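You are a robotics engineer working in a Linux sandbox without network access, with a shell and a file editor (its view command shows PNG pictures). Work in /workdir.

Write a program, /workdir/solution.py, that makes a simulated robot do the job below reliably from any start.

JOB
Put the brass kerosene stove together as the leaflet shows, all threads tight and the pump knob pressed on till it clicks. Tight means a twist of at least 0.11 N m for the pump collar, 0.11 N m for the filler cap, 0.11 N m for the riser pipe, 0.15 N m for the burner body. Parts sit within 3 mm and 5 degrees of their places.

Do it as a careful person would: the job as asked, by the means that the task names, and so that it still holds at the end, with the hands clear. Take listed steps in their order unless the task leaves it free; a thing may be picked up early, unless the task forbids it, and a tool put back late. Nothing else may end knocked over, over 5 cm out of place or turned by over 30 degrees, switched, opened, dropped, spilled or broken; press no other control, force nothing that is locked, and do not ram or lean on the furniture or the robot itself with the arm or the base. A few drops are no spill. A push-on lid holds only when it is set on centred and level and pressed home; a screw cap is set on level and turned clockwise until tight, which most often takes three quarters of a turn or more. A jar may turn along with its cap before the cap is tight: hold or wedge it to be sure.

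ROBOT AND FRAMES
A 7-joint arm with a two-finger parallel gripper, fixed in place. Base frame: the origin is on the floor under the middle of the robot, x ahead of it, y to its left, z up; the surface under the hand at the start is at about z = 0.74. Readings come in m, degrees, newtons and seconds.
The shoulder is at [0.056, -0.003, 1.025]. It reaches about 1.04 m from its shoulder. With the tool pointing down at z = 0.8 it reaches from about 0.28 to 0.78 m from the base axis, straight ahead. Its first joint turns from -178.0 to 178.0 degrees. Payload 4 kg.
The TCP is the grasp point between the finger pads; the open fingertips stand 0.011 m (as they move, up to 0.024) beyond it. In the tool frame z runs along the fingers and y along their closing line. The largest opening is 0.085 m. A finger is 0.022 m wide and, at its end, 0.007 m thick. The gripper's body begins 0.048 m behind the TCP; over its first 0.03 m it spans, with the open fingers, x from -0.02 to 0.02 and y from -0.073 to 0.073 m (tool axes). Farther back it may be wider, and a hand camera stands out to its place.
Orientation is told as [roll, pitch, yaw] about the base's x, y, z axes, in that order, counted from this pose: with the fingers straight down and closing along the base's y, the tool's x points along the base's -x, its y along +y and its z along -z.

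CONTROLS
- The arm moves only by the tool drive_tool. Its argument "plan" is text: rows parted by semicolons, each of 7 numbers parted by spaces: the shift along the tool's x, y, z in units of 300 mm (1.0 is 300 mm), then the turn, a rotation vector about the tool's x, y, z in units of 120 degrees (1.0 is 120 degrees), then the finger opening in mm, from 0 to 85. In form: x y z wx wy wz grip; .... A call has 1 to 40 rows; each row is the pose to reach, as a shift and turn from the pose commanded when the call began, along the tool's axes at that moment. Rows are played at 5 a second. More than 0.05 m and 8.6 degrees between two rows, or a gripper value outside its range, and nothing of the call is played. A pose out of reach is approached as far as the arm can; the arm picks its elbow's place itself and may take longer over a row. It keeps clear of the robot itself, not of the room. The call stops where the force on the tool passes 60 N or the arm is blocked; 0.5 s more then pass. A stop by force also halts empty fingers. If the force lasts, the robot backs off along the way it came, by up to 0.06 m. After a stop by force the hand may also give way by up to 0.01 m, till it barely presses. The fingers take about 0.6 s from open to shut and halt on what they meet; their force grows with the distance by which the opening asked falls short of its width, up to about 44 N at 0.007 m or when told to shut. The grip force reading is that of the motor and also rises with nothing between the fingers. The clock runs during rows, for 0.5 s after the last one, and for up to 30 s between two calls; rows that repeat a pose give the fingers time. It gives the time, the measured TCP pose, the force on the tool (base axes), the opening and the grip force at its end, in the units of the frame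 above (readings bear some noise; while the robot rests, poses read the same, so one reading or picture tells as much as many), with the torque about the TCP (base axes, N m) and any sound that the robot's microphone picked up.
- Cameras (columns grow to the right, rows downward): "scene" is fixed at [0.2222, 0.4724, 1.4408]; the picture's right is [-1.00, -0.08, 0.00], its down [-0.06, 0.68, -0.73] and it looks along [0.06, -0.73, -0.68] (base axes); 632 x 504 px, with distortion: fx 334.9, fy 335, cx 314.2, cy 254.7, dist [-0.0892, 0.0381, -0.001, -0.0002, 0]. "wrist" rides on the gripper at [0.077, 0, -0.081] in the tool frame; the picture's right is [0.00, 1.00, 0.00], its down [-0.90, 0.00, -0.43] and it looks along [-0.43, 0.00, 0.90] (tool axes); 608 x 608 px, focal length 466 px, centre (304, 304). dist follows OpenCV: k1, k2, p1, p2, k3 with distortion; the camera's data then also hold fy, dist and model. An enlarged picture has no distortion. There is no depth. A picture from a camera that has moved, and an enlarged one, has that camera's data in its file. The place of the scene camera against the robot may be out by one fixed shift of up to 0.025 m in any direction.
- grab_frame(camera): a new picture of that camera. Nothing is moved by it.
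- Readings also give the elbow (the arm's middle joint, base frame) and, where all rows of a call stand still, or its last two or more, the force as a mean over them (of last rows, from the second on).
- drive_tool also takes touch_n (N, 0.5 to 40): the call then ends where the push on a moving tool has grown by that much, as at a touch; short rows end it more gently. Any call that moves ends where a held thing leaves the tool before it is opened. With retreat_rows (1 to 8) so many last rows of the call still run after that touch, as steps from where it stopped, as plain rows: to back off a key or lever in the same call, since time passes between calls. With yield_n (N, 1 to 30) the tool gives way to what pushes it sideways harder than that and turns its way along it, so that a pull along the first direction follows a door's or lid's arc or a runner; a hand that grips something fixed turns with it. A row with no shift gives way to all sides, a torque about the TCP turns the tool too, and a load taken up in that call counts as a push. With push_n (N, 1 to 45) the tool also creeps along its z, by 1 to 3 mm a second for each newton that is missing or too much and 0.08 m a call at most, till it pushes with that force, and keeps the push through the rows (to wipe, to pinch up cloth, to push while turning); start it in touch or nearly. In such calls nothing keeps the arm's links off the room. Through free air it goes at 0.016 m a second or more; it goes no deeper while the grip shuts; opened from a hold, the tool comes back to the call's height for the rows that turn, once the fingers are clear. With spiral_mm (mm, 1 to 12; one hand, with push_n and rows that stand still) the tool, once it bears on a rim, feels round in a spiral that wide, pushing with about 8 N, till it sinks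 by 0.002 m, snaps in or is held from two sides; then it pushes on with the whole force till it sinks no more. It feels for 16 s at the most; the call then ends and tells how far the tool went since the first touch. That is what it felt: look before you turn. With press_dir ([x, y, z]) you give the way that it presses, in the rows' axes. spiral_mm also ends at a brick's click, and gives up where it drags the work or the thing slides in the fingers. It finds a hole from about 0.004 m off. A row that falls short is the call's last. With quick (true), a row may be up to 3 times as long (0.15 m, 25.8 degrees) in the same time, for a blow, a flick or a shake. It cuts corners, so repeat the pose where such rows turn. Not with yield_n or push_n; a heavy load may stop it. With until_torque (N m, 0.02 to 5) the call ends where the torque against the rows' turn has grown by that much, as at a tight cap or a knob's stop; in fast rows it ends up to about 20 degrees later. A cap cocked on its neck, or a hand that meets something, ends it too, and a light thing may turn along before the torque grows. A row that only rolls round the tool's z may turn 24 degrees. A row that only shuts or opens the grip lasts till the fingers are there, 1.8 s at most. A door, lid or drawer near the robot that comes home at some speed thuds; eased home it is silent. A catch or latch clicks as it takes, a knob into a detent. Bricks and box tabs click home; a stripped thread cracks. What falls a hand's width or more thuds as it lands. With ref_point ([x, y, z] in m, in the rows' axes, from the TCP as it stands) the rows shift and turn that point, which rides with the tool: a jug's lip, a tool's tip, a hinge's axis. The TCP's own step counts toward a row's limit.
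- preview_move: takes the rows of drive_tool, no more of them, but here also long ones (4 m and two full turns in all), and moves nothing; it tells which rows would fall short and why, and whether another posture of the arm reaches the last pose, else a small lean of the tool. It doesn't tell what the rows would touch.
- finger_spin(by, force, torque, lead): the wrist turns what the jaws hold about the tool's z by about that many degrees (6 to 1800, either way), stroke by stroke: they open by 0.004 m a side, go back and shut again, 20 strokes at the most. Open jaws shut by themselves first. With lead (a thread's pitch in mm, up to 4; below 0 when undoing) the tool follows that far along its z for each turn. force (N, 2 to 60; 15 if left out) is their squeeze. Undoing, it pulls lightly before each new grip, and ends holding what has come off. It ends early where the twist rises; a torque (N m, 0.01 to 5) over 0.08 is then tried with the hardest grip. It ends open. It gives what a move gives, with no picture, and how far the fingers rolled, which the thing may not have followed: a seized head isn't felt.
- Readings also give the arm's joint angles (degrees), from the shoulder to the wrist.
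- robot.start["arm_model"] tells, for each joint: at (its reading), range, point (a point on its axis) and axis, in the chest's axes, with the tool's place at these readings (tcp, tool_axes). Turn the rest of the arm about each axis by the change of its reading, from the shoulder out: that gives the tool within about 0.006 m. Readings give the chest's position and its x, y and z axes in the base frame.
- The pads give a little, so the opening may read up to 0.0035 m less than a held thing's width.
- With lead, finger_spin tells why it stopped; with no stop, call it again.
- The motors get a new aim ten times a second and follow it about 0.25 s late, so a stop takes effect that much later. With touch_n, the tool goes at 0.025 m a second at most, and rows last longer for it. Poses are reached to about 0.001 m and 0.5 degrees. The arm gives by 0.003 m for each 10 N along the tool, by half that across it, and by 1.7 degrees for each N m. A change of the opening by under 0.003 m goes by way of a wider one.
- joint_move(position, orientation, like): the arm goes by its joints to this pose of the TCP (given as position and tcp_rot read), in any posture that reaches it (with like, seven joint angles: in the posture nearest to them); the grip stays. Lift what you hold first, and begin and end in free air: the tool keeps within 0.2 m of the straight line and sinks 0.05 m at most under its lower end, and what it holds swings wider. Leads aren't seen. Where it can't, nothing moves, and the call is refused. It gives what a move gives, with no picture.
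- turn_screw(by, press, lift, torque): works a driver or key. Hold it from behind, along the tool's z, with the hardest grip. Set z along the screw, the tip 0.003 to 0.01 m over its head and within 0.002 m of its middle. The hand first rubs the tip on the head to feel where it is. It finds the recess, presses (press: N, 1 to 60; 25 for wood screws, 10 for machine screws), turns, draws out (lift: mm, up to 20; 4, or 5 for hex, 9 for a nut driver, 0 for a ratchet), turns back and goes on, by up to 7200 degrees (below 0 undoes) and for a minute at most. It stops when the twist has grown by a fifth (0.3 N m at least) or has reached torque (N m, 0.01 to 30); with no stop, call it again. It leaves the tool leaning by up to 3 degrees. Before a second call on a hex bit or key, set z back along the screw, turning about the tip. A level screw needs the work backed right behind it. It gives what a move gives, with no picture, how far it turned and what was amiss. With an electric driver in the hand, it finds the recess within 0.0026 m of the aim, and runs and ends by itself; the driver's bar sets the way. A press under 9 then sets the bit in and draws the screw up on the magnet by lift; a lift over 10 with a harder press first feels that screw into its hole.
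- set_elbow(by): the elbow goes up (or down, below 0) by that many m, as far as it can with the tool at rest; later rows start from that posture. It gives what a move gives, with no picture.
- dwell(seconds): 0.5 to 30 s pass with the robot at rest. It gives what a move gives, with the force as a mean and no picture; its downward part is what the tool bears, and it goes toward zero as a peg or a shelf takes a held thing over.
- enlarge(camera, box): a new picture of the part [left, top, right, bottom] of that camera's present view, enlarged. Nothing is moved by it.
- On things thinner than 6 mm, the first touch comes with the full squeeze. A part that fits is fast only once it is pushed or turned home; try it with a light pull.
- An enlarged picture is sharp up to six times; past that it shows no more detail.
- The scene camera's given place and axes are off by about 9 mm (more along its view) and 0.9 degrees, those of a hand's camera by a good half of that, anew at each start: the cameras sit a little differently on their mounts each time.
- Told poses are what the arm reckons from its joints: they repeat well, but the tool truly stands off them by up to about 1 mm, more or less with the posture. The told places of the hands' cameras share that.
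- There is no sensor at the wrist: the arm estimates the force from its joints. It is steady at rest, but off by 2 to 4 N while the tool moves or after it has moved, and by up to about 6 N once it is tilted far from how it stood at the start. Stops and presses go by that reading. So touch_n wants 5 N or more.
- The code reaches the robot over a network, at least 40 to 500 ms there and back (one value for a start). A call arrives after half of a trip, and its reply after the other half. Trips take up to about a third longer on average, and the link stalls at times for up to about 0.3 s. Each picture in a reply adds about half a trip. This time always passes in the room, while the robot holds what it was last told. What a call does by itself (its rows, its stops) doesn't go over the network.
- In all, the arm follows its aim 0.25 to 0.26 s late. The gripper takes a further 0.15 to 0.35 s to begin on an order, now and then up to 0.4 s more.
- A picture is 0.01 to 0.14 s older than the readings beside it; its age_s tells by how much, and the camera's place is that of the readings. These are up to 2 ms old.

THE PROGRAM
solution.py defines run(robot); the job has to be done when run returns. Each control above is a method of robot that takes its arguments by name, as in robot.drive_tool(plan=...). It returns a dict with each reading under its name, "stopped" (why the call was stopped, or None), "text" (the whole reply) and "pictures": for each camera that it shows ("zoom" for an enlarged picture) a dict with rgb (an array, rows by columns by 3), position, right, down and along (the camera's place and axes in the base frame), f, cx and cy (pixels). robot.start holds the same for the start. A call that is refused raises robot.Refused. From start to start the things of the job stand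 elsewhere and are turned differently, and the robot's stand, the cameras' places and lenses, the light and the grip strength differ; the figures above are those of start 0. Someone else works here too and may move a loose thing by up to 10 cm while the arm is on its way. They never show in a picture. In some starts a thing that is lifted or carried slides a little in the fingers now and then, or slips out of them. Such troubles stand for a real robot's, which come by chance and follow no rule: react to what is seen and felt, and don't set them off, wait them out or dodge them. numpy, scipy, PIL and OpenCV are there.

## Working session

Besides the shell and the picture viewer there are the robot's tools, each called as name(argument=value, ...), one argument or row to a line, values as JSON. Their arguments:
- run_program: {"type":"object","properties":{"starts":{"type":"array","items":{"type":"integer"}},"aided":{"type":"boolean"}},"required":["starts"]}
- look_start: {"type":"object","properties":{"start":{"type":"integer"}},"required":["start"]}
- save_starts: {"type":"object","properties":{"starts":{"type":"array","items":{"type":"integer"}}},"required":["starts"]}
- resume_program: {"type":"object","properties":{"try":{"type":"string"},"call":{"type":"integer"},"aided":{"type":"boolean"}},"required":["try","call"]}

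Start 0 reads:
time: 0.0
position: [0.2159, -0.406, 1.0845]
tcp_rot: [0.0, 0.0, 0.0]
ft_force: [0.0, 0.0, 0.0]
ft_torque: [0.0, 0.0, 0.0]
grip_width: 0.0853
gripper_force: 0.0
joint angles: [-54.0, 17.1, 21.4, 79.8, -6.2, 84.2, -104.8]
elbow: [0.129, -0.1052, 1.4258]
chest position: [-0.0001, 0.0, 1.0247]
chest axes: [[1.0, 0.0, 0.0], [0.0, 1.0, 0.0], [0.0, 0.0, 1.0]]
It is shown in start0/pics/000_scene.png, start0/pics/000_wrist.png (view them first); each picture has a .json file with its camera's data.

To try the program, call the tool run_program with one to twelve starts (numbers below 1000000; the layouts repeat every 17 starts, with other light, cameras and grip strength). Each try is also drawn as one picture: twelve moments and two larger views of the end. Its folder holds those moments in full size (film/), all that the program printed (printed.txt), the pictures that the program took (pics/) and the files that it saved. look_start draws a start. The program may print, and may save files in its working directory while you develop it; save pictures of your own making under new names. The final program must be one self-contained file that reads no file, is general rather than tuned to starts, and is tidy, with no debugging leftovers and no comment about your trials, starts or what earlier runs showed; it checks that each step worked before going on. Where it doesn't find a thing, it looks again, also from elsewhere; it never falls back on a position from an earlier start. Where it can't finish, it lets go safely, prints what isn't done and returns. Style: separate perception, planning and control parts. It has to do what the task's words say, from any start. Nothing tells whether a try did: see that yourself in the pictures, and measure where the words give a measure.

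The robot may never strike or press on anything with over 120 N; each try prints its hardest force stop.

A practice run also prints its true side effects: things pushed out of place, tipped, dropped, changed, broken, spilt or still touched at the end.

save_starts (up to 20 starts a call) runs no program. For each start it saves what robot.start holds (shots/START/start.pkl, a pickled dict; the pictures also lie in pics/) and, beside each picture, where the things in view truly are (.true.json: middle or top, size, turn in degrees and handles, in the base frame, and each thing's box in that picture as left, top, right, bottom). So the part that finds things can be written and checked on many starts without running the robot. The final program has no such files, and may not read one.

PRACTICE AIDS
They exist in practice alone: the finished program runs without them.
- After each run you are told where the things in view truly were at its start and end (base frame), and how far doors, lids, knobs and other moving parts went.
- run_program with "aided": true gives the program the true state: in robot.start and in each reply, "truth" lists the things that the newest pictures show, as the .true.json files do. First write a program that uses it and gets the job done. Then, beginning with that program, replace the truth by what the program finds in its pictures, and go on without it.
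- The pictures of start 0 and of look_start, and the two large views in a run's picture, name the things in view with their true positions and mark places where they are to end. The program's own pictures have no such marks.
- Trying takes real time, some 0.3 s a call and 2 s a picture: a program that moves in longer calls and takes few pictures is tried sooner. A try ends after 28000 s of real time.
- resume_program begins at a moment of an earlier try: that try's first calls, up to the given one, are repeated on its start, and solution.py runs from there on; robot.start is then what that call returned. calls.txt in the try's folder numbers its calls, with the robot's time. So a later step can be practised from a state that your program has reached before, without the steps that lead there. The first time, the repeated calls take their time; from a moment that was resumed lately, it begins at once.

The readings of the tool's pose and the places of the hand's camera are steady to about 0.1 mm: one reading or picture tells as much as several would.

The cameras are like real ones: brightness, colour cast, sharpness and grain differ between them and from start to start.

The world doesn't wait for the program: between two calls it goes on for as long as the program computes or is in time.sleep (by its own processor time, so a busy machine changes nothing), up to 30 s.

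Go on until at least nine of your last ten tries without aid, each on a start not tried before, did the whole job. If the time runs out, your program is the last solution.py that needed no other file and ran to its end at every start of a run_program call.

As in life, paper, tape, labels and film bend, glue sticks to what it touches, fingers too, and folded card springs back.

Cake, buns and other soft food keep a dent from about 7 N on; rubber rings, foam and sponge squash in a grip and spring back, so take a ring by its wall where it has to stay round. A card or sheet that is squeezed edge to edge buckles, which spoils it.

```bash
cd /workdir; ls -laR . | head -50; cat start0/pics/*.json; nproc; free -g
```

```text
.:
total 16
drwxr-xr-x  4 agent agent 4096 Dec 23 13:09 .
drwxr-xr-x 22 root  root  4096 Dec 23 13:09 ..
drwxr-xr-x  2 agent agent 4096 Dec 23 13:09 pics
drwxr-xr-x  3 agent agent 4096 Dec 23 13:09 start0

./pics:
total 8
drwxr-xr-x 2 agent agent 4096 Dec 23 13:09 .
drwxr-xr-x 4 agent agent 4096 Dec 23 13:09 ..

./start0:
total 12
drwxr-xr-x 3 agent agent 4096 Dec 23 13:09 .
drwxr-xr-x 4 agent agent 4096 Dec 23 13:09 ..
drwxr-xr-x 2 agent agent 4096 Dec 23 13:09 pics

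./start0/pics:
total 952
drwxr-xr-x 2 agent agent   4096 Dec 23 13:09 .
drwxr-xr-x 3 agent agent   4096 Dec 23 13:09 ..
-rw-r--r-- 1 agent agent    277 Jan  1  1970 000_scene.json
-rw-r--r-- 1 agent agent 438083 Jan  1  1970 000_scene.png
-rw-r--r-- 1 agent agent    193 Jan  1  1970 000_wrist.json
-rw-r--r-- 1 agent agent 516951 Jan  1  1970 000_wrist.png
{"position": [0.2222, 0.4724, 1.4408], "right": [-0.9966, -0.0819, 0.0], "down": [-0.0555, 0.6759, -0.7349], "along": [0.0601, -0.7324, -0.6782], "f": 334.9, "cx": 314.2, "cy": 254.7, "fy": 335.0, "dist": [-0.0892, 0.0381, -0.001, -0.0002, 0], "model": "radial", "age_s": 0.03}{"position": [0.138, -0.4057, 1.1663], "right": [0.0, 1.0, -0.0007], "down": [0.9022, 0.0004, 0.4314], "along": [0.4314, -0.0006, -0.9022], "f": 465.8, "cx": 304.0, "cy": 304.0, "age_s": 0.039}2
               total        used        free      shared  buff/cache   available
Mem:               3           0           3           0           0           3
Swap:              0           0           0
```

View /workdir/start0/pics/000_scene.png

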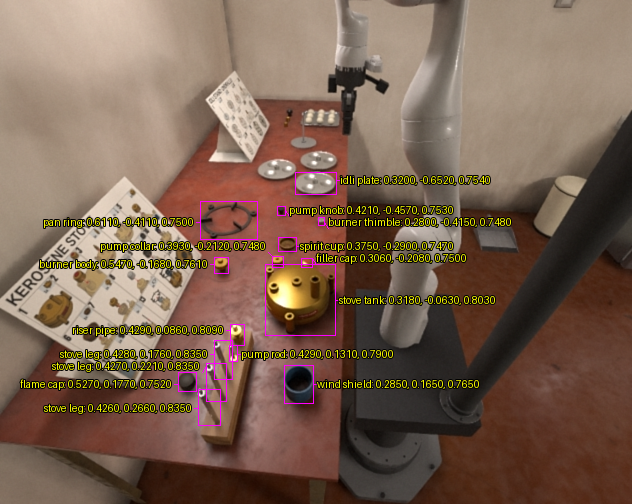

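View /workdir/start0/pics/000_wrist.png

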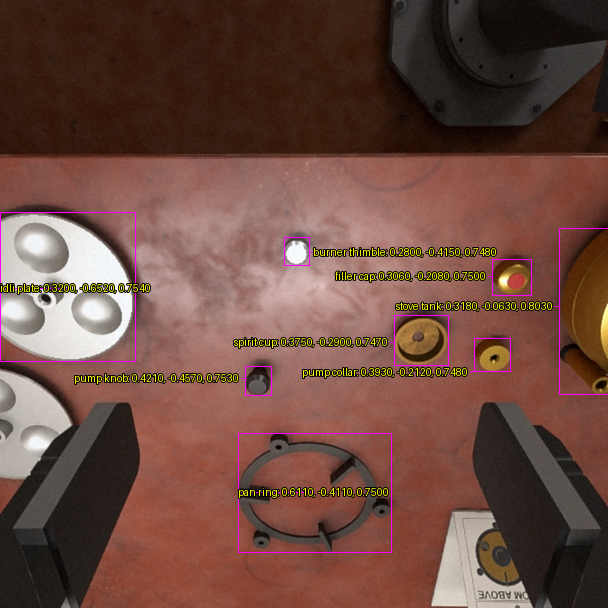

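save_starts(
  starts=[0,1,2,3,4,5,6,7,8,9,10,11,12,13,14,15,16],
)

```text
shots/0: start.pkl, pics/000_scene.true.json, pics/000_wrist.true.json
shots/1: start.pkl, pics/000_scene.true.json, pics/000_wrist.true.json
shots/2: start.pkl, pics/000_scene.true.json, pics/000_wrist.true.json
shots/3: start.pkl, pics/000_scene.true.json, pics/000_wrist.true.json
shots/4: start.pkl, pics/000_scene.true.json, pics/000_wrist.true.json
shots/5: start.pkl, pics/000_scene.true.json, pics/000_wrist.true.json
shots/6: start.pkl, pics/000_scene.true.json, pics/000_wrist.true.json
shots/7: start.pkl, pics/000_scene.true.json, pics/000_wrist.true.json
shots/8: start.pkl, pics/000_scene.true.json, pics/000_wrist.true.json
shots/9: start.pkl, pics/000_scene.true.json, pics/000_wrist.true.json
shots/10: start.pkl, pics/000_scene.true.json, pics/000_wrist.true.json
shots/11: start.pkl, pics/000_scene.true.json, pics/000_wrist.true.json
shots/12: start.pkl, pics/000_scene.true.json, pics/000_wrist.true.json
shots/13: start.pkl, pics/000_scene.true.json, pics/000_wrist.true.json
shots/14: start.pkl, pics/000_scene.true.json, pics/000_wrist.true.json
shots/15: start.pkl, pics/000_scene.true.json, pics/000_wrist.true.json
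shots/16: start.pkl, pics/000_scene.true.json, pics/000_wrist.true.json
```

look_start(
  start=1,
)

```text
time: 0.0
position: [0.4739, 0.0108, 1.0482]
tcp_rot: [0.1, -0.1, 0.0]
ft_force: [0.0, 0.0, 0.0]
ft_torque: [0.0, 0.0, 0.0]
grip_width: 0.0851
gripper_force: 0.1
joint angles: [130.0, -43.4, 84.8, 90.3, 43.3, 93.3, 136.0]
elbow: [0.2509, -0.2109, 1.3349]
chest position: [-0.0, -0.0001, 1.0248]
chest axes: [[1.0, -0.0002, 0.0], [0.0002, 1.0, 0.0], [0.0, 0.0, 1.0]]
pictures: runs/002_start1/pics/000_scene.png, runs/002_start1/pics/000_wrist.png
```

```bash
cd /workdir; ls -R shots/0 runs; cat shots/0/pics/000_scene.true.json; echo; cat shots/0/pics/000_wrist.true.json; python3 -c "
import pickle
d=pickle.load(open('shots/0/start.pkl','rb'))
for k,v in d.items():
    if k!='pictures': print(k,v)
print({k:{a:(b if a!='rgb' else b.shape) for a,b in v.items()} for k,v in d['pictures'].items()})
"; python3 -V; pip list 2>/dev/null
```

```text
runs:
002_start1

runs/002_start1:
pics

runs/002_start1/pics:
000_scene.json
000_scene.png
000_wrist.json
000_wrist.png

shots/0:
pics
start.pkl

shots/0/pics:
000_scene.json
000_scene.png
000_scene.true.json
000_wrist.json
000_wrist.png
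000_wrist.true.json
{"time_s": 0.0, "things": [{"name": "stove tank", "centre": [0.318, -0.063, 0.803], "size": [0.185, 0.187, 0.125], "yaw": 176.0, "tilt": 0, "foot_top_z": [0.74, 0.865], "box": [265, 264, 335, 335]}, {"name": "pump rod", "centre": [0.429, 0.131, 0.79], "size": [0.016, 0.016, 0.088], "yaw": -89.0, "tilt": 0, "foot_top_z": [0.746, 0.834], "box": [229, 345, 237, 361]}, {"name": "spirit cup", "centre": [0.375, -0.29, 0.747], "size": [0.054, 0.054, 0.015], "yaw": 86.0, "tilt": 0, "foot_top_z": [0.74, 0.755], "box": [278, 237, 296, 251]}, {"name": "burner thimble", "centre": [0.28, -0.415, 0.748], "size": [0.024, 0.024, 0.016], "yaw": -143.0, "tilt": 0, "foot_top_z": [0.74, 0.756], "box": [318, 217, 324, 225]}, {"name": "flame cap", "centre": [0.527, 0.177, 0.752], "size": [0.034, 0.034, 0.024], "yaw": 168.0, "tilt": 0, "foot_top_z": [0.74, 0.763], "box": [178, 372, 196, 391]}, {"name": "wind shield", "centre": [0.285, 0.165, 0.765], "size": [0.061, 0.061, 0.05], "yaw": -163.0, "tilt": 0, "foot_top_z": [0.74, 0.79], "box": [284, 365, 313, 403]}, {"name": "stove leg", "centre": [0.428, 0.176, 0.835], "size": [0.01, 0.01, 0.178], "yaw": -89.0, "tilt": 0, "foot_top_z": [0.746, 0.924], "box": [214, 340, 232, 379]}, {"name": "stove leg", "centre": [0.427, 0.221, 0.835], "size": [0.01, 0.01, 0.178], "yaw": -89.0, "tilt": 0, "foot_top_z": [0.746, 0.924], "box": [206, 363, 226, 401]}, {"name": "stove leg", "centre": [0.426, 0.266, 0.835], "size": [0.01, 0.01, 0.178], "yaw": -89.0, "tilt": 0, "foot_top_z": [0.746, 0.924], "box": [198, 389, 220, 425]}, {"name": "pan ring", "centre": [0.611, -0.411, 0.75], "size": [0.185, 0.19, 0.02], "yaw": 50.0, "tilt": 0, "foot_top_z": [0.74, 0.76], "box": [200, 201, 257, 239]}, {"name": "filler cap", "centre": [0.306, -0.208, 0.75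], "size": [0.031, 0.03, 0.02], "yaw": 53.0, "tilt": 0, "foot_top_z": [0.74, 0.759], "box": [301, 258, 312, 267]}, {"name": "riser pipe", "centre": [0.429, 0.086, 0.809], "size": [0.026, 0.024, 0.063], "yaw": -89.0, "tilt": 0, "foot_top_z": [0.778, 0.841], "box": [230, 324, 244, 345]}, {"name": "pump collar", "centre": [0.393, -0.212, 0.748], "size": [0.031, 0.03, 0.016], "yaw": 27.0, "tilt": 0, "foot_top_z": [0.74, 0.756], "box": [272, 256, 283, 267]}, {"name": "burner body", "centre": [0.547, -0.168, 0.761], "size": [0.038, 0.038, 0.043], "yaw": -3.0, "tilt": 0, "foot_top_z": [0.74, 0.783], "box": [214, 257, 228, 273]}, {"name": "pump knob", "centre": [0.421, -0.457, 0.753], "size": [0.026, 0.026, 0.027], "yaw": 16.0, "tilt": 0, "foot_top_z": [0.74, 0.767], "box": [277, 206, 285, 215]}, {"name": "idli plate", "centre": [0.32, -0.652, 0.754], "size": [0.156, 0.156, 0.028], "yaw": -90.0, "tilt": 0, "foot_top_z": [0.74, 0.768], "box": [295, 172, 336, 194]}]}
{"time_s": 0.0, "things": [{"name": "stove tank", "centre": [0.318, -0.063, 0.803], "size": [0.185, 0.187, 0.125], "yaw": 176.0, "tilt": 0, "foot_top_z": [0.74, 0.865], "box": [559, 228, 608, 394]}, {"name": "pump rod", "centre": [0.429, 0.131, 0.79], "size": [0.016, 0.016, 0.088], "yaw": -89.0, "tilt": 0, "foot_top_z": [0.746, 0.834]}, {"name": "spirit cup", "centre": [0.375, -0.29, 0.747], "size": [0.054, 0.054, 0.015], "yaw": 86.0, "tilt": 0, "foot_top_z": [0.74, 0.755], "box": [394, 315, 448, 365]}, {"name": "burner thimble", "centre": [0.28, -0.415, 0.748], "size": [0.024, 0.024, 0.016], "yaw": -143.0, "tilt": 0, "foot_top_z": [0.74, 0.756], "box": [284, 237, 309, 265]}, {"name": "flame cap", "centre": [0.527, 0.177, 0.752], "size": [0.034, 0.034, 0.024], "yaw": 168.0, "tilt": 0, "foot_top_z": [0.74, 0.763]}, {"name":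 "wind shield", "centre": [0.285, 0.165, 0.765], "size": [0.061, 0.061, 0.05], "yaw": -163.0, "tilt": 0, "foot_top_z": [0.74, 0.79]}, {"name": "stove leg", "centre": [0.428, 0.176, 0.835], "size": [0.01, 0.01, 0.178], "yaw": -89.0, "tilt": 0, "foot_top_z": [0.746, 0.924]}, {"name": "stove leg", "centre": [0.427, 0.221, 0.835], "size": [0.01, 0.01, 0.178], "yaw": -89.0, "tilt": 0, "foot_top_z": [0.746, 0.924]}, {"name": "stove leg", "centre": [0.426, 0.266, 0.835], "size": [0.01, 0.01, 0.178], "yaw": -89.0, "tilt": 0, "foot_top_z": [0.746, 0.924]}, {"name": "pan ring", "centre": [0.611, -0.411, 0.75], "size": [0.185, 0.19, 0.02], "yaw": 50.0, "tilt": 0, "foot_top_z": [0.74, 0.76], "box": [238, 433, 391, 552]}, {"name": "filler cap", "centre": [0.306, -0.208, 0.75], "size": [0.031, 0.03, 0.02], "yaw": 53.0, "tilt": 0, "foot_top_z": [0.74, 0.759], "box": [492, 259, 531, 295]}, {"name": "riser pipe", "centre": [0.429, 0.086, 0.809], "size": [0.026, 0.024, 0.063], "yaw": -89.0, "tilt": 0, "foot_top_z": [0.778, 0.841]}, {"name": "pump collar", "centre": [0.393, -0.212, 0.748], "size": [0.031, 0.03, 0.016], "yaw": 27.0, "tilt": 0, "foot_top_z": [0.74, 0.756], "box": [474, 338, 510, 371]}, {"name": "burner body", "centre": [0.547, -0.168, 0.761], "size": [0.038, 0.038, 0.043], "yaw": -3.0, "tilt": 0, "foot_top_z": [0.74, 0.783]}, {"name": "pump knob", "centre": [0.421, -0.457, 0.753], "size": [0.026, 0.026, 0.027], "yaw": 16.0, "tilt": 0, "foot_top_z": [0.74, 0.767], "box": [245, 366, 271, 395]}, {"name": "idli plate", "centre": [0.32, -0.652, 0.754], "size": [0.156, 0.156, 0.028], "yaw": -90.0, "tilt": 0, "foot_top_z": [0.74, 0.768], "box": [0, 212, 135, 361]}]}stopped None
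text time: 0.0
position: [0.2159, -0.406, 1.0845]
tcp_rot: [0.0, 0.0, 0.0]
ft_force: [0.0, 0.0, 0.0]
ft_torque: [0.0, 0.0, 0.0]
grip_width: 0.0853
gripper_force: 0.0
joint angles: [-54.0, 17.1, 21.4, 79.8, -6.2, 84.2, -104.8]
elbow: [0.129, -0.1052, 1.4258]
chest position: [-0.0001, 0.0, 1.0247]
chest axes: [[1.0, 0.0, 0.0], [0.0, 1.0, 0.0], [0.0, 0.0, 1.0]]
time 0.0
position [0.2159, -0.406, 1.0845]
tcp_rot [0.0, 0.0, 0.0]
ft_force [0.0, 0.0, 0.0]
ft_torque [0.0, 0.0, 0.0]
grip_width 0.0853
gripper_force 0.0
joint angles [-54.0, 17.1, 21.4, 79.8, -6.2, 84.2, -104.8]
elbow [0.129, -0.1052, 1.4258]
chest position [-0.0001, 0.0, 1.0247]
chest axes [[1.0, 0.0, 0.0], [0.0, 1.0, 0.0], [0.0, 0.0, 1.0]]
arm_model {'at': [-54.01, 17.11, 21.4, 79.8, -6.21, 84.21, -104.8], 'range': [[-175.0, 175.0], [-126.0, 126.0], [-175.0, 175.0], [2.0, 145.0], [-175.0, 175.0], [-117.0, 117.0], [-175.0, 175.0]], 'point': [[0.06, 0.0, -0.1284], [0.0557, -0.0032, 0.0], [0.0869, -0.057, 0.2011], [0.1294, -0.1054, 0.4014], [0.1885, -0.3042, 0.3798], [0.2157, -0.406, 0.3692], [0.2159, -0.406, 0.2017]], 'axis': [[0.0, 0.0, 1.0], [0.8091, 0.5876, 0.0], [-0.1729, 0.2381, -0.9557], [0.9583, 0.2649, -0.1074], [-0.2546, 0.9618, 0.1004], [0.9667, 0.2559, 0.0002], [-0.0003, 0.0004, 1.0]], 'slides': [False, False, False, False, False, False, False], 'tcp': [0.2159, -0.4061, 0.0597], 'tool_axes': [[-1.0, -0.0004, -0.0003], [-0.0004, 1.0, -0.0004], [0.0003, -0.0004, -1.0]]}
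{'scene': {'position': array([0.2222, 0.4724, 1.4408]), 'right': array([-0.9966, -0.0819,  0.    ]), 'down': array([-0.0555,  0.6759, -0.7349]), 'along': array([ 0.0601, -0.7324, -0.6782]), 'f': 334.9, 'cx': 314.2, 'cy': 254.7, 'fy': 335.0, 'dist': array([-0.0892,  0.0381, -0.001 , -0.0002,  0.    ]), 'model': 'radial', 'age_s': 0.03, 'rgb': (504, 632, 3)}, 'wrist': {'position': array([ 0.138 , -0.4057,  1.1663]), 'right': array([ 0.e+00,  1.e+00, -7.e-04]), 'down': array([9.022e-01, 4.000e-04, 4.314e-01]), 'along': array([ 4.314e-01, -6.000e-04, -9.022e-01]), 'f': 465.8, 'cx': 304.0, 'cy': 304.0, 'age_s': 0.039, 'rgb': (608, 608, 3)}}
Python 3.13.15
```

View /workdir/runs/002_start1/pics/000_scene.png

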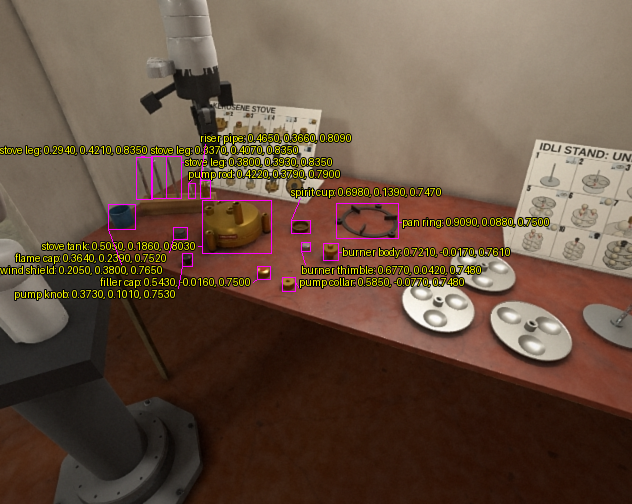

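View /workdir/runs/002_start1/pics/000_wrist.png

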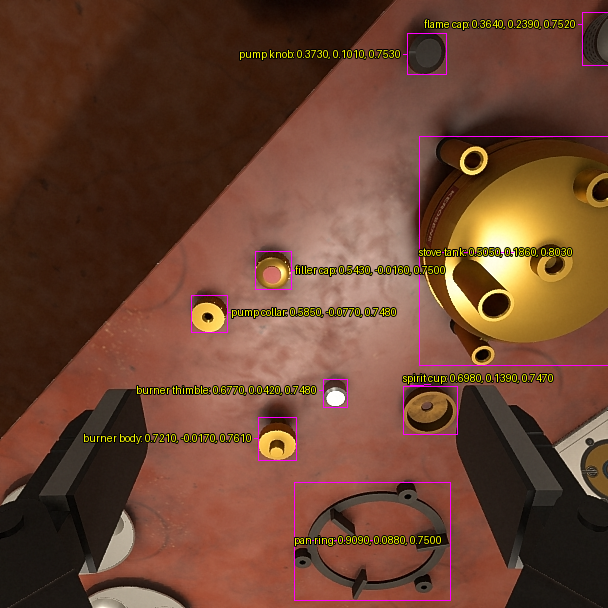

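```bash
cd /workdir; mkdir -p dev view; cat > dev/overview.py <<'E'
import pickle,json,numpy as np,cv2
from PIL import Image
ims=[];ws=[]
for s in range(17):
    d=pickle.load(open(f'shots/{s}/start.pkl','rb'))
    a=d['pictures']['scene']['rgb'].copy(); cv2.putText(a,str(s),(10,40),0,1.3,(0,255,0),3)
    ims.append(cv2.resize(a,(632,504)))
    b=d['pictures']['wrist']['rgb'].copy(); cv2.putText(b,str(s),(10,40),0,1.3,(0,255,0),3); ws.append(cv2.resize(b,(500,500)))
    print(s,d['position'],d['tcp_rot'],d['joint angles'],d['pictures']['scene']['position'],d['pictures']['scene']['rgb'].shape,d['pictures']['scene']['f'],d['pictures']['wrist']['f'],d['pictures']['wrist']['rgb'].shape,d['chest position'])
    t=json.load(open(f'shots/{s}/pics/000_scene.true.json'))
    print('    ',' | '.join(f"{x['name']} {x['centre'][0]:.2f},{x['centre'][1]:.2f} y{x['yaw']:.0f}" for x in t['things']))
ims.append(np.zeros_like(ims[0]));ws.append(np.zeros_like(ws[0]))
for k in range(2):
    Image.fromarray(np.vstack([np.hstack(ims[9*k+3*r:9*k+3*r+3]) for r in range(3)])).save(f'view/sc{k}.png')
    Image.fromarray(np.vstack([np.hstack(ws[9*k+3*r:9*k+3*r+3]) for r in range(3)])).save(f'view/wr{k}.png')
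E
python3 dev/overview.py; python3 -c "
import cv2,scipy,numpy;print(cv2.__version__,scipy.__version__,numpy.__version__)"; python3 -c "help('modules')" 2>/dev/null | tr -s ' \n' ' ' | head -c 3500; which gcc g++ cc
```

```text
0 [0.2159, -0.406, 1.0845] [0.0, 0.0, 0.0] [-54.0, 17.1, 21.4, 79.8, -6.2, 84.2, -104.8] [0.2222 0.4724 1.4408] (504, 632, 3) 334.9 465.8 (608, 608, 3) [-0.0001, 0.0, 1.0247]
     stove tank 0.32,-0.06 y176 | pump rod 0.43,0.13 y-89 | spirit cup 0.38,-0.29 y86 | burner thimble 0.28,-0.41 y-143 | flame cap 0.53,0.18 y168 | wind shield 0.28,0.17 y-163 | stove leg 0.43,0.18 y-89 | stove leg 0.43,0.22 y-89 | stove leg 0.43,0.27 y-89 | pan ring 0.61,-0.41 y50 | filler cap 0.31,-0.21 y53 | riser pipe 0.43,0.09 y-89 | pump collar 0.39,-0.21 y27 | burner body 0.55,-0.17 y-3 | pump knob 0.42,-0.46 y16 | idli plate 0.32,-0.65 y-90
1 [0.4739, 0.0108, 1.0482] [0.1, -0.1, 0.0] [130.0, -43.4, 84.8, 90.3, 43.3, 93.3, 136.0] [ 0.4113 -0.6222  1.2829] (504, 632, 3) 326.8 465.8 (608, 608, 3) [-0.0, -0.0001, 1.0248]
     stove tank 0.51,0.19 y-49 | pump rod 0.42,0.38 y-18 | spirit cup 0.70,0.14 y-117 | burner thimble 0.68,0.04 y29 | flame cap 0.36,0.24 y64 | wind shield 0.20,0.38 y41 | stove leg 0.38,0.39 y-18 | stove leg 0.34,0.41 y-18 | stove leg 0.29,0.42 y-18 | pan ring 0.91,0.09 y12 | filler cap 0.54,-0.02 y78 | riser pipe 0.47,0.37 y-18 | pump collar 0.58,-0.08 y69 | burner body 0.72,-0.02 y-19 | pump knob 0.37,0.10 y-139
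2 [0.4666, -0.035, 1.0321] [0.0, -0.1, 0.0] [123.6, -47.9, 80.4, 93.6, 47.3, 94.6, 137.3] [-1.9682  1.7961  1.8318] (504, 632, 3) 618.1 465.8 (608, 608, 3) [-0.0, -0.0, 1.0248]
     stove tank 0.56,0.14 y99 | spirit cup 0.74,-0.13 y-131 | burner thimble 0.72,-0.02 y-58 | flame cap 0.34,0.21 y168 | wind shield 0.41,0.53 y-35 | stove leg 0.41,0.38 y-39 | stove leg 0.37,0.41 y-39 | stove leg 0.34,0.43 y-39 | pan ring 0.88,0.02 y-59 | filler cap 0.66,-0.07 y12 | riser pipe 0.48,0.32 y-39 | pump collar 0.39,0.26 y92 | burner body 0.80,0.18 y-48 | pump knob 0.79,-0.23 y142
3 [0.2207, -0.4032, 1.0249] [0.0, 0.0, 0.0] [-67.2, 18.4, 1.8, 88.2, -0.6, 73.5, -111.0] [0.0684 0.4783 1.4416] (504, 632, 3) 352.9 465.8 (608, 608, 3) [0.0, -0.0001, 1.0247]
     stove tank 0.50,-0.10 y39 | pump rod 0.47,0.14 y-96 | spirit cup 0.42,-0.28 y-80 | burner thimble 0.32,-0.18 y3 | flame cap 0.56,0.18 y128 | wind shield 0.38,0.27 y-85 | stove leg 0.48,0.18 y-96 | stove leg 0.48,0.23 y-96 | stove leg 0.49,0.28 y-96 | pan ring 0.64,-0.43 y163 | filler cap 0.34,-0.33 y55 | riser pipe 0.47,0.10 y-96 | pump collar 0.42,-0.37 y126 | burner body 0.35,-0.43 y173 | pump knob 0.28,-0.03 y-12 | idli plate 0.37,-0.65 y-90
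4 [0.263, 0.3395, 1.0356] [0.0, 0.0, 0.0] [56.5, 13.1, -3.1, 93.5, 0.7, 73.4, 120.3] [0.3953 0.6277 1.2763] (504, 632, 3) 298.3 465.8 (608, 608, 3) [0.0001, -0.0001, 1.0247]
     stove tank 0.56,0.24 y141 | pump rod 0.42,0.38 y-57 | spirit cup 0.53,0.04 y-28 | burner thimble 0.89,0.04 y52 | flame cap 0.23,0.47 y152 | wind shield 0.29,0.33 y73 | stove leg 0.40,0.42 y-57 | stove leg 0.38,0.46 y-57 | stove leg 0.35,0.50 y-57 | pan ring 0.80,0.16 y132 | filler cap 0.63,0.40 y-102 | riser pipe 0.45,0.35 y-57 | pump collar 0.71,-0.06 y126 | burner body 0.64,-0.00 y111 | pump knob 0.61,0.08 y-133 | peg block 0.40,0.42 y123
5 [0.2396, 0.4332, 1.008] [0.0, 0.0, 0.0] [67.1, 23.6, -0.2, 83.6, 0.1, 72.8, 112.6] [0.3926 0.4868 1.2713] (504, 632, 3) 265.6 465.8 (608, 608, 3) [-0.0, 0.0, 1.0247]
     stove tank 0.48,0.28 y-45 | pump rod 0.36,0.46 y-39 | spirit cup 0.50,0.48 y156 | burner thimble 0.57,0.15 y-63 | flame cap 0.40,0.57 y126 | wind shield 0.24,0.43 y-175 | stove leg 0.32,0.48 y-39 | stove leg 0.29,0.51 y-39 | stove leg 0.25,0.54 y-39 | pan ring 0.87,0.21 y-45 | filler cap 0.44,0.13 y166 | riser pipe 0.39,0.43 y-39 | pump collar 0.32,0.35 y129 | burner body 0.64,0.36 y-122 | pump knob 0.64,0.02 y-40 | peg block 0.32,0.48 y141
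6 [0.3462, 0.3022, 1.0461] [0.0, 0.0, 0.0] [45.8, 15.3, -0.7, 88.5, 0.1, 76.2, 133.5] [0.228  0.6326 1.2734] (504, 632, 3) 234.6 465.8 (608, 608, 3) [-0.0001, 0.0001, 1.0249]
     stove tank 0.32,0.34 y-42 | pump rod 0.19,0.53 y-18 | spirit cup 0.49,0.39 y142 | burner thimble 0.43,0.10 y38 | flame cap 0.07,0.41 y-48 | wind shield 0.35,0.57 y-159 | stove leg 0.14,0.54 y-18 | stove leg 0.10,0.56 y-18 | stove leg 0.06,0.57 y-18 | pan ring 0.76,0.34 y-160 | filler cap 0.47,0.27 y-167 | riser pipe 0.23,0.51 y-18 | pump collar 0.49,0.10 y-50 | burner body 0.60,0.11 y-122 | pump knob 0.36,0.13 y62 | peg block 0.14,0.54 y162
7 [0.4546, 0.0677, 1.0836] [0.1, 0.0, 0.1] [-33.9, 22.9, -64.2, 84.2, 20.4, 85.6, 150.1] [-4.1944 -1.5241  2.1388] (504, 632, 3) 229.2 465.8 (608, 608, 3) [-0.0, -0.0, 1.0249]
     stove tank 0.47,-0.20 y-87 | pump rod 0.56,0.00 y-82 | flame cap 0.40,0.03 y-86 | wind shield 0.30,-0.15 y-105 | stove leg 0.56,0.04 y-82 | stove leg 0.55,0.09 y-82 | stove leg 0.55,0.13 y-82 | pan ring 0.57,-0.52 y-89 | riser pipe 0.57,-0.04 y-82 | peg block 0.56,0.04 y98 | leaflet 0.77,-0.10 y-96
8 [0.4101, -0.127, 1.0874] [0.0, 0.0, 0.0] [9.5, 8.8, 35.3, 90.6, -5.1, 82.2, -153.8] [ 0.0679 -0.4886  1.4352] (504, 632, 3) 312.3 465.8 (608, 608, 3) [0.0001, 0.0001, 1.025]
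     stove tank 0.34,-0.24 y-145 | pump rod 0.40,-0.03 y-76 | spirit cup 0.39,-0.61 y52 | burner thimble 0.33,-0.53 y-7 | flame cap 0.60,-0.07 y-118 | wind shield 0.51,-0.06 y-7 | stove leg 0.39,0.02 y-76 | stove leg 0.37,0.06 y-76 | stove leg 0.36,0.11 y-76 | pan ring 0.68,-0.56 y146 | filler cap 0.58,-0.38 y109 | riser pipe 0.41,-0.07 y-76 | pump collar 0.38,-0.46 y137 | burner body 0.56,-0.30 y-173 | pump knob 0.45,-0.49 y156 | peg block 0.39,0.02 y104
9 [0.4598, -0.0044, 1.1088] [0.0, -0.1, -0.1] [126.9, -40.2, 79.8, 83.2, 40.5, 101.7, 139.6] [ 0.0758 -0.4871  1.2821] (504, 632, 3) 289.7 465.8 (608, 608, 3) [0.0001, 0.0001, 1.025]
     stove tank 0.33,-0.19 y93 | pump rod 0.40,0.03 y-87 | spirit cup 0.36,-0.36 y2 | burner thimble 0.51,-0.18 y44 | flame cap 0.49,0.13 y-135 | wind shield 0.26,0.08 y165 | stove leg 0.40,0.07 y-87 | stove leg 0.40,0.12 y-87 | stove leg 0.39,0.16 y-87 | pan ring 0.57,-0.49 y-143 | filler cap 0.29,-0.57 y-106 | riser pipe 0.40,-0.02 y-87 | pump collar 0.29,-0.38 y13 | burner body 0.23,-0.41 y167 | pump knob 0.35,-0.50 y132 | leaflet 0.67,-0.02 y-94
10 [0.4299, 0.163, 1.0333] [0.0, 0.0, 0.0] [-3.7, 17.9, -36.8, 91.5, 11.0, 74.4, 145.3] [0.0652 0.6352 1.4353] (504, 632, 3) 344.7 465.8 (608, 608, 3) [-0.0001, 0.0001, 1.0249]
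     stove tank 0.42,0.28 y-144 | pump rod 0.29,0.54 y-45 | spirit cup 0.53,-0.00 y-83 | burner thimble 0.56,0.11 y-149 | flame cap 0.15,0.44 y1 | wind shield 0.34,0.62 y-114 | stove leg 0.25,0.57 y-45 | stove leg 0.22,0.60 y-45 | stove leg 0.19,0.64 y-45 | pan ring 0.78,0.25 y104 | filler cap 0.54,0.40 y122 | riser pipe 0.32,0.51 y-45 | pump collar 0.47,0.09 y174 | burner body 0.48,0.47 y-162 | pump knob 0.64,0.05 y109
11 [0.2922, -0.3548, 1.0313] [0.0, 0.0, 0.0] [-56.7, 16.8, 0.5, 89.2, -0.1, 74.0, -122.9] [0.228  0.4714 1.4431] (504, 632, 3) 314.7 465.8 (608, 608, 3) [-0.0, 0.0002, 1.0249]
     stove tank 0.46,-0.13 y116 | pump rod 0.44,0.11 y-96 | spirit cup 0.37,-0.31 y157 | burner thimble 0.46,-0.36 y-133 | flame cap 0.32,0.07 y-163 | wind shield 0.58,0.09 y177 | stove leg 0.44,0.15 y-96 | stove leg 0.45,0.20 y-96 | stove leg 0.45,0.24 y-96 | pan ring 0.61,-0.48 y-3 | filler cap 0.30,-0.41 y28 | riser pipe 0.43,0.06 y-96 | pump collar 0.45,-0.53 y-140 | burner body 0.55,-0.30 y13 | pump knob 0.29,-0.13 y175 | idli plate 0.37,-0.65 y-90
12 [0.2216, -0.3041, 1.1027] [0.0, 0.0, 0.0] [-60.8, 4.2, 1.7, 91.7, -0.2, 84.1, -117.6] [ 0.4009 -0.6367  1.4311] (504, 632, 3) 273.3 465.8 (608, 608, 3) [0.0, -0.0002, 1.0249]
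     stove tank 0.48,-0.29 y0 | pump rod 0.51,-0.08 y-124 | spirit cup 0.32,-0.26 y90 | burner thimble 0.33,-0.48 y-106 | flame cap 0.29,-0.11 y61 | wind shield 0.39,-0.07 y126 | stove leg 0.54,-0.04 y-124 | stove leg 0.56,-0.00 y-124 | stove leg 0.59,0.03 y-124 | pan ring 0.61,-0.60 y-117 | filler cap 0.38,-0.42 y115 | riser pipe 0.48,-0.12 y-124 | pump collar 0.55,-0.43 y125 | burner body 0.40,-0.68 y9 | pump knob 0.42,-0.51 y-46
13 [0.5371, -0.0834, 1.0247] [0.0, 0.0, 0.0] [15.0, 28.1, 40.9, 79.2, -18.3, 79.4, -154.1] [-1.0041 -3.9084  1.7854] (504, 632, 3) 618.1 465.8 (608, 608, 3) [0.0001, 0.0001, 1.0247]
     wind shield 0.35,0.37 y68 | stove leg 0.34,0.57 y-53 | pan ring 0.79,0.19 y-38 | burner body 0.63,0.03 y92 | pump knob 0.56,0.08 y66 | idli plate 0.83,-0.09 y-45
14 [0.265, 0.3762, 1.0204] [0.0, 0.0, 0.0] [60.9, 17.8, -0.4, 89.9, 0.1, 72.3, 118.6] [ 0.2309 -0.4701  1.4461] (504, 632, 3) 322.4 465.8 (608, 608, 3) [-0.0001, -0.0001, 1.0249]
     stove tank 0.50,0.22 y141 | pump rod 0.41,0.45 y-57 | spirit cup 0.73,0.27 y-152 | burner thimble 0.65,-0.05 y124 | flame cap 0.36,0.30 y91 | wind shield 0.28,0.39 y-144 | stove leg 0.38,0.48 y-57 | stove leg 0.36,0.52 y-57 | stove leg 0.33,0.56 y-57 | pan ring 0.87,0.12 y160 | filler cap 0.79,-0.05 y-119 | riser pipe 0.43,0.41 y-57 | pump collar 0.62,0.29 y172 | burner body 0.70,-0.09 y-58 | pump knob 0.53,0.05 y0 | peg block 0.38,0.48 y123
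15 [0.4281, 0.1664, 1.0738] [0.0, 0.0, 0.0] [0.3, 15.6, -31.9, 85.7, 8.2, 81.1, 147.5] [0.0746 0.4864 1.2812] (504, 632, 3) 293.5 465.8 (608, 608, 3) [-0.0001, -0.0001, 1.0248]
     stove tank 0.46,0.20 y25 | pump rod 0.37,0.43 y-47 | spirit cup 0.52,0.39 y-172 | burner thimble 0.64,0.03 y49 | flame cap 0.42,0.51 y107 | wind shield 0.24,0.29 y-43 | stove leg 0.34,0.46 y-47 | stove leg 0.31,0.49 y-47 | stove leg 0.28,0.53 y-47 | pan ring 0.83,0.12 y-111 | filler cap 0.70,-0.12 y-83 | riser pipe 0.40,0.40 y-47 | pump collar 0.55,0.00 y25 | burner body 0.56,-0.07 y138 | pump knob 0.78,-0.07 y-100 | peg block 0.34,0.46 y133
16 [0.4795, 0.1997, 1.0294] [0.0, 0.0, 0.0] [0.2, 27.3, -40.1, 80.6, 17.6, 78.3, 139.3] [ 0.2364 -0.6235  1.4451] (504, 632, 3) 329.2 465.8 (608, 608, 3) [-0.0001, 0.0, 1.0248]
     stove tank 0.50,0.21 y-138 | pump rod 0.41,0.40 y-26 | spirit cup 0.62,0.02 y91 | burner thimble 0.66,-0.13 y-140 | flame cap 0.36,0.15 y-135 | wind shield 0.31,0.27 y136 | stove leg 0.37,0.42 y-26 | stove leg 0.33,0.44 y-26 | stove leg 0.29,0.46 y-26 | pan ring 0.88,0.11 y123 | filler cap 0.43,0.07 y100 | riser pipe 0.45,0.38 y-26 | pump collar 0.63,0.15 y36 | burner body 0.52,-0.03 y-86 | pump knob 0.68,0.26 y74 | peg block 0.37,0.42 y154
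4.12.0 1.16.1 2.3.5
 Please wait a moment while I gather a list of all available modules... OpenGL _stat fcntl readline PIL _statistics filecmp reprlib __future__ _string fileinput resource __hello__ _strptime fnmatch rlcompleter __phello__ _struct fractions robot_link _abc _suggestions fsspec runpy _aix_support _symtable ftplib sched _android_support _sysconfig functools scipy _apple_support _sysconfigdata__linux_x86_64-linux-gnu gc secrets _ast _testbuffer genericpath select _asyncio _testcapi getopt selectors _bisect _testclinic getpass shelve _blake2 _testclinic_limited gettext shlex _bz2 _testexternalinspection glfw shutil _codecs _testimportmultiple glob signal _codecs_cn _testinternalcapi graphlib site _codecs_hk _testlimitedcapi grp smtplib _codecs_iso2022 _testmultiphase gzip socket _codecs_jp _testsinglephase hashlib socketserver _codecs_kr _thread heapq sqlite3 _codecs_tw _threading_local hmac sre_compile _collections _tokenize html sre_constants _collections_abc _tracemalloc http sre_parse _colorize _typing idlelib ssl _compat_pickle _uuid imaplib stat _compression _warnings importlib statistics _contextvars _weakref importlib_resources string _csv _weakrefset inspect stringprep _ctypes _xxtestfuzz io struct _ctypes_test _zoneinfo ipaddress subprocess _curses abc itertools symtable _curses_panel absl json sys _datetime antigravity keyword sysconfig _dbm argparse linecache syslog _decimal array locale tabnanny _elementtree ast logging tarfile _functools asyncio lzma tempfile _gdbm atexit mailbox termios _hashlib base64 marshal test _heapq bdb math textwrap _imp binascii mimetypes this _interpchannels bisect mmap threading _interpqueues builtins modulefinder time _interpreters bz2 mujoco timeit _io cProfile multiprocessing tkinter _ios_support calendar netrc token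 _json cmath ntpath tokenize _locale cmd nturl2path tomllib _lsprof code numbers trace _lzma codecs numpy traceback _markupbase codeop opcode tracemalloc _md5 collections operator tty _multibytecodec colorsys optparse turtle _multiprocessing compileall os turtledemo _opcode concurrent pathlib types _opcode_metadata configparser pdb typing _operator contextlib pickle typing_extensions _osx_support contextvars pickletools unicodedata _pickle copy pkgutil unittest _posixshmem copyreg platform urllib _posixsubprocess csv plistlib uuid _py_abc ctypes poplib venv _pydatetime curses posix warnings _pydecimal cv2 posixpath wave _pyio dataclasses pprint weakref _pylong datetime profile webbrowser _pyrepl dbm pstats wsgiref _queue decimal pty xml _random difflib pwd xmlrpc _sha1 dis py_compile xxlimited _sha2 doctest pyclbr xxlimited_35 _sha3 email pydoc xxsubtype _signal encodings pydoc_data zipapp _sitebuiltins ensurepip pyexpat zipfile _socket enum queue zipimport _sqlite3 errno quopri zipp _sre etils random zlib _ssl faulthandler re zoneinfo Enter any module name to get more help. Or, type "modules spam" to search for modules whose name or summary contain the string "spam". which: no gcc in (/usr/local/sbin:/usr/local/bin:/usr/sbin:/usr/bin:/sbin:/bin)
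which: no g++ in (/usr/local/sbin:/usr/local/bin:/usr/sbin:/usr/bin:/sbin:/bin)
which: no cc in (/usr/local/sbin:/usr/local/bin:/usr/sbin:/usr/bin:/sbin:/bin)
```

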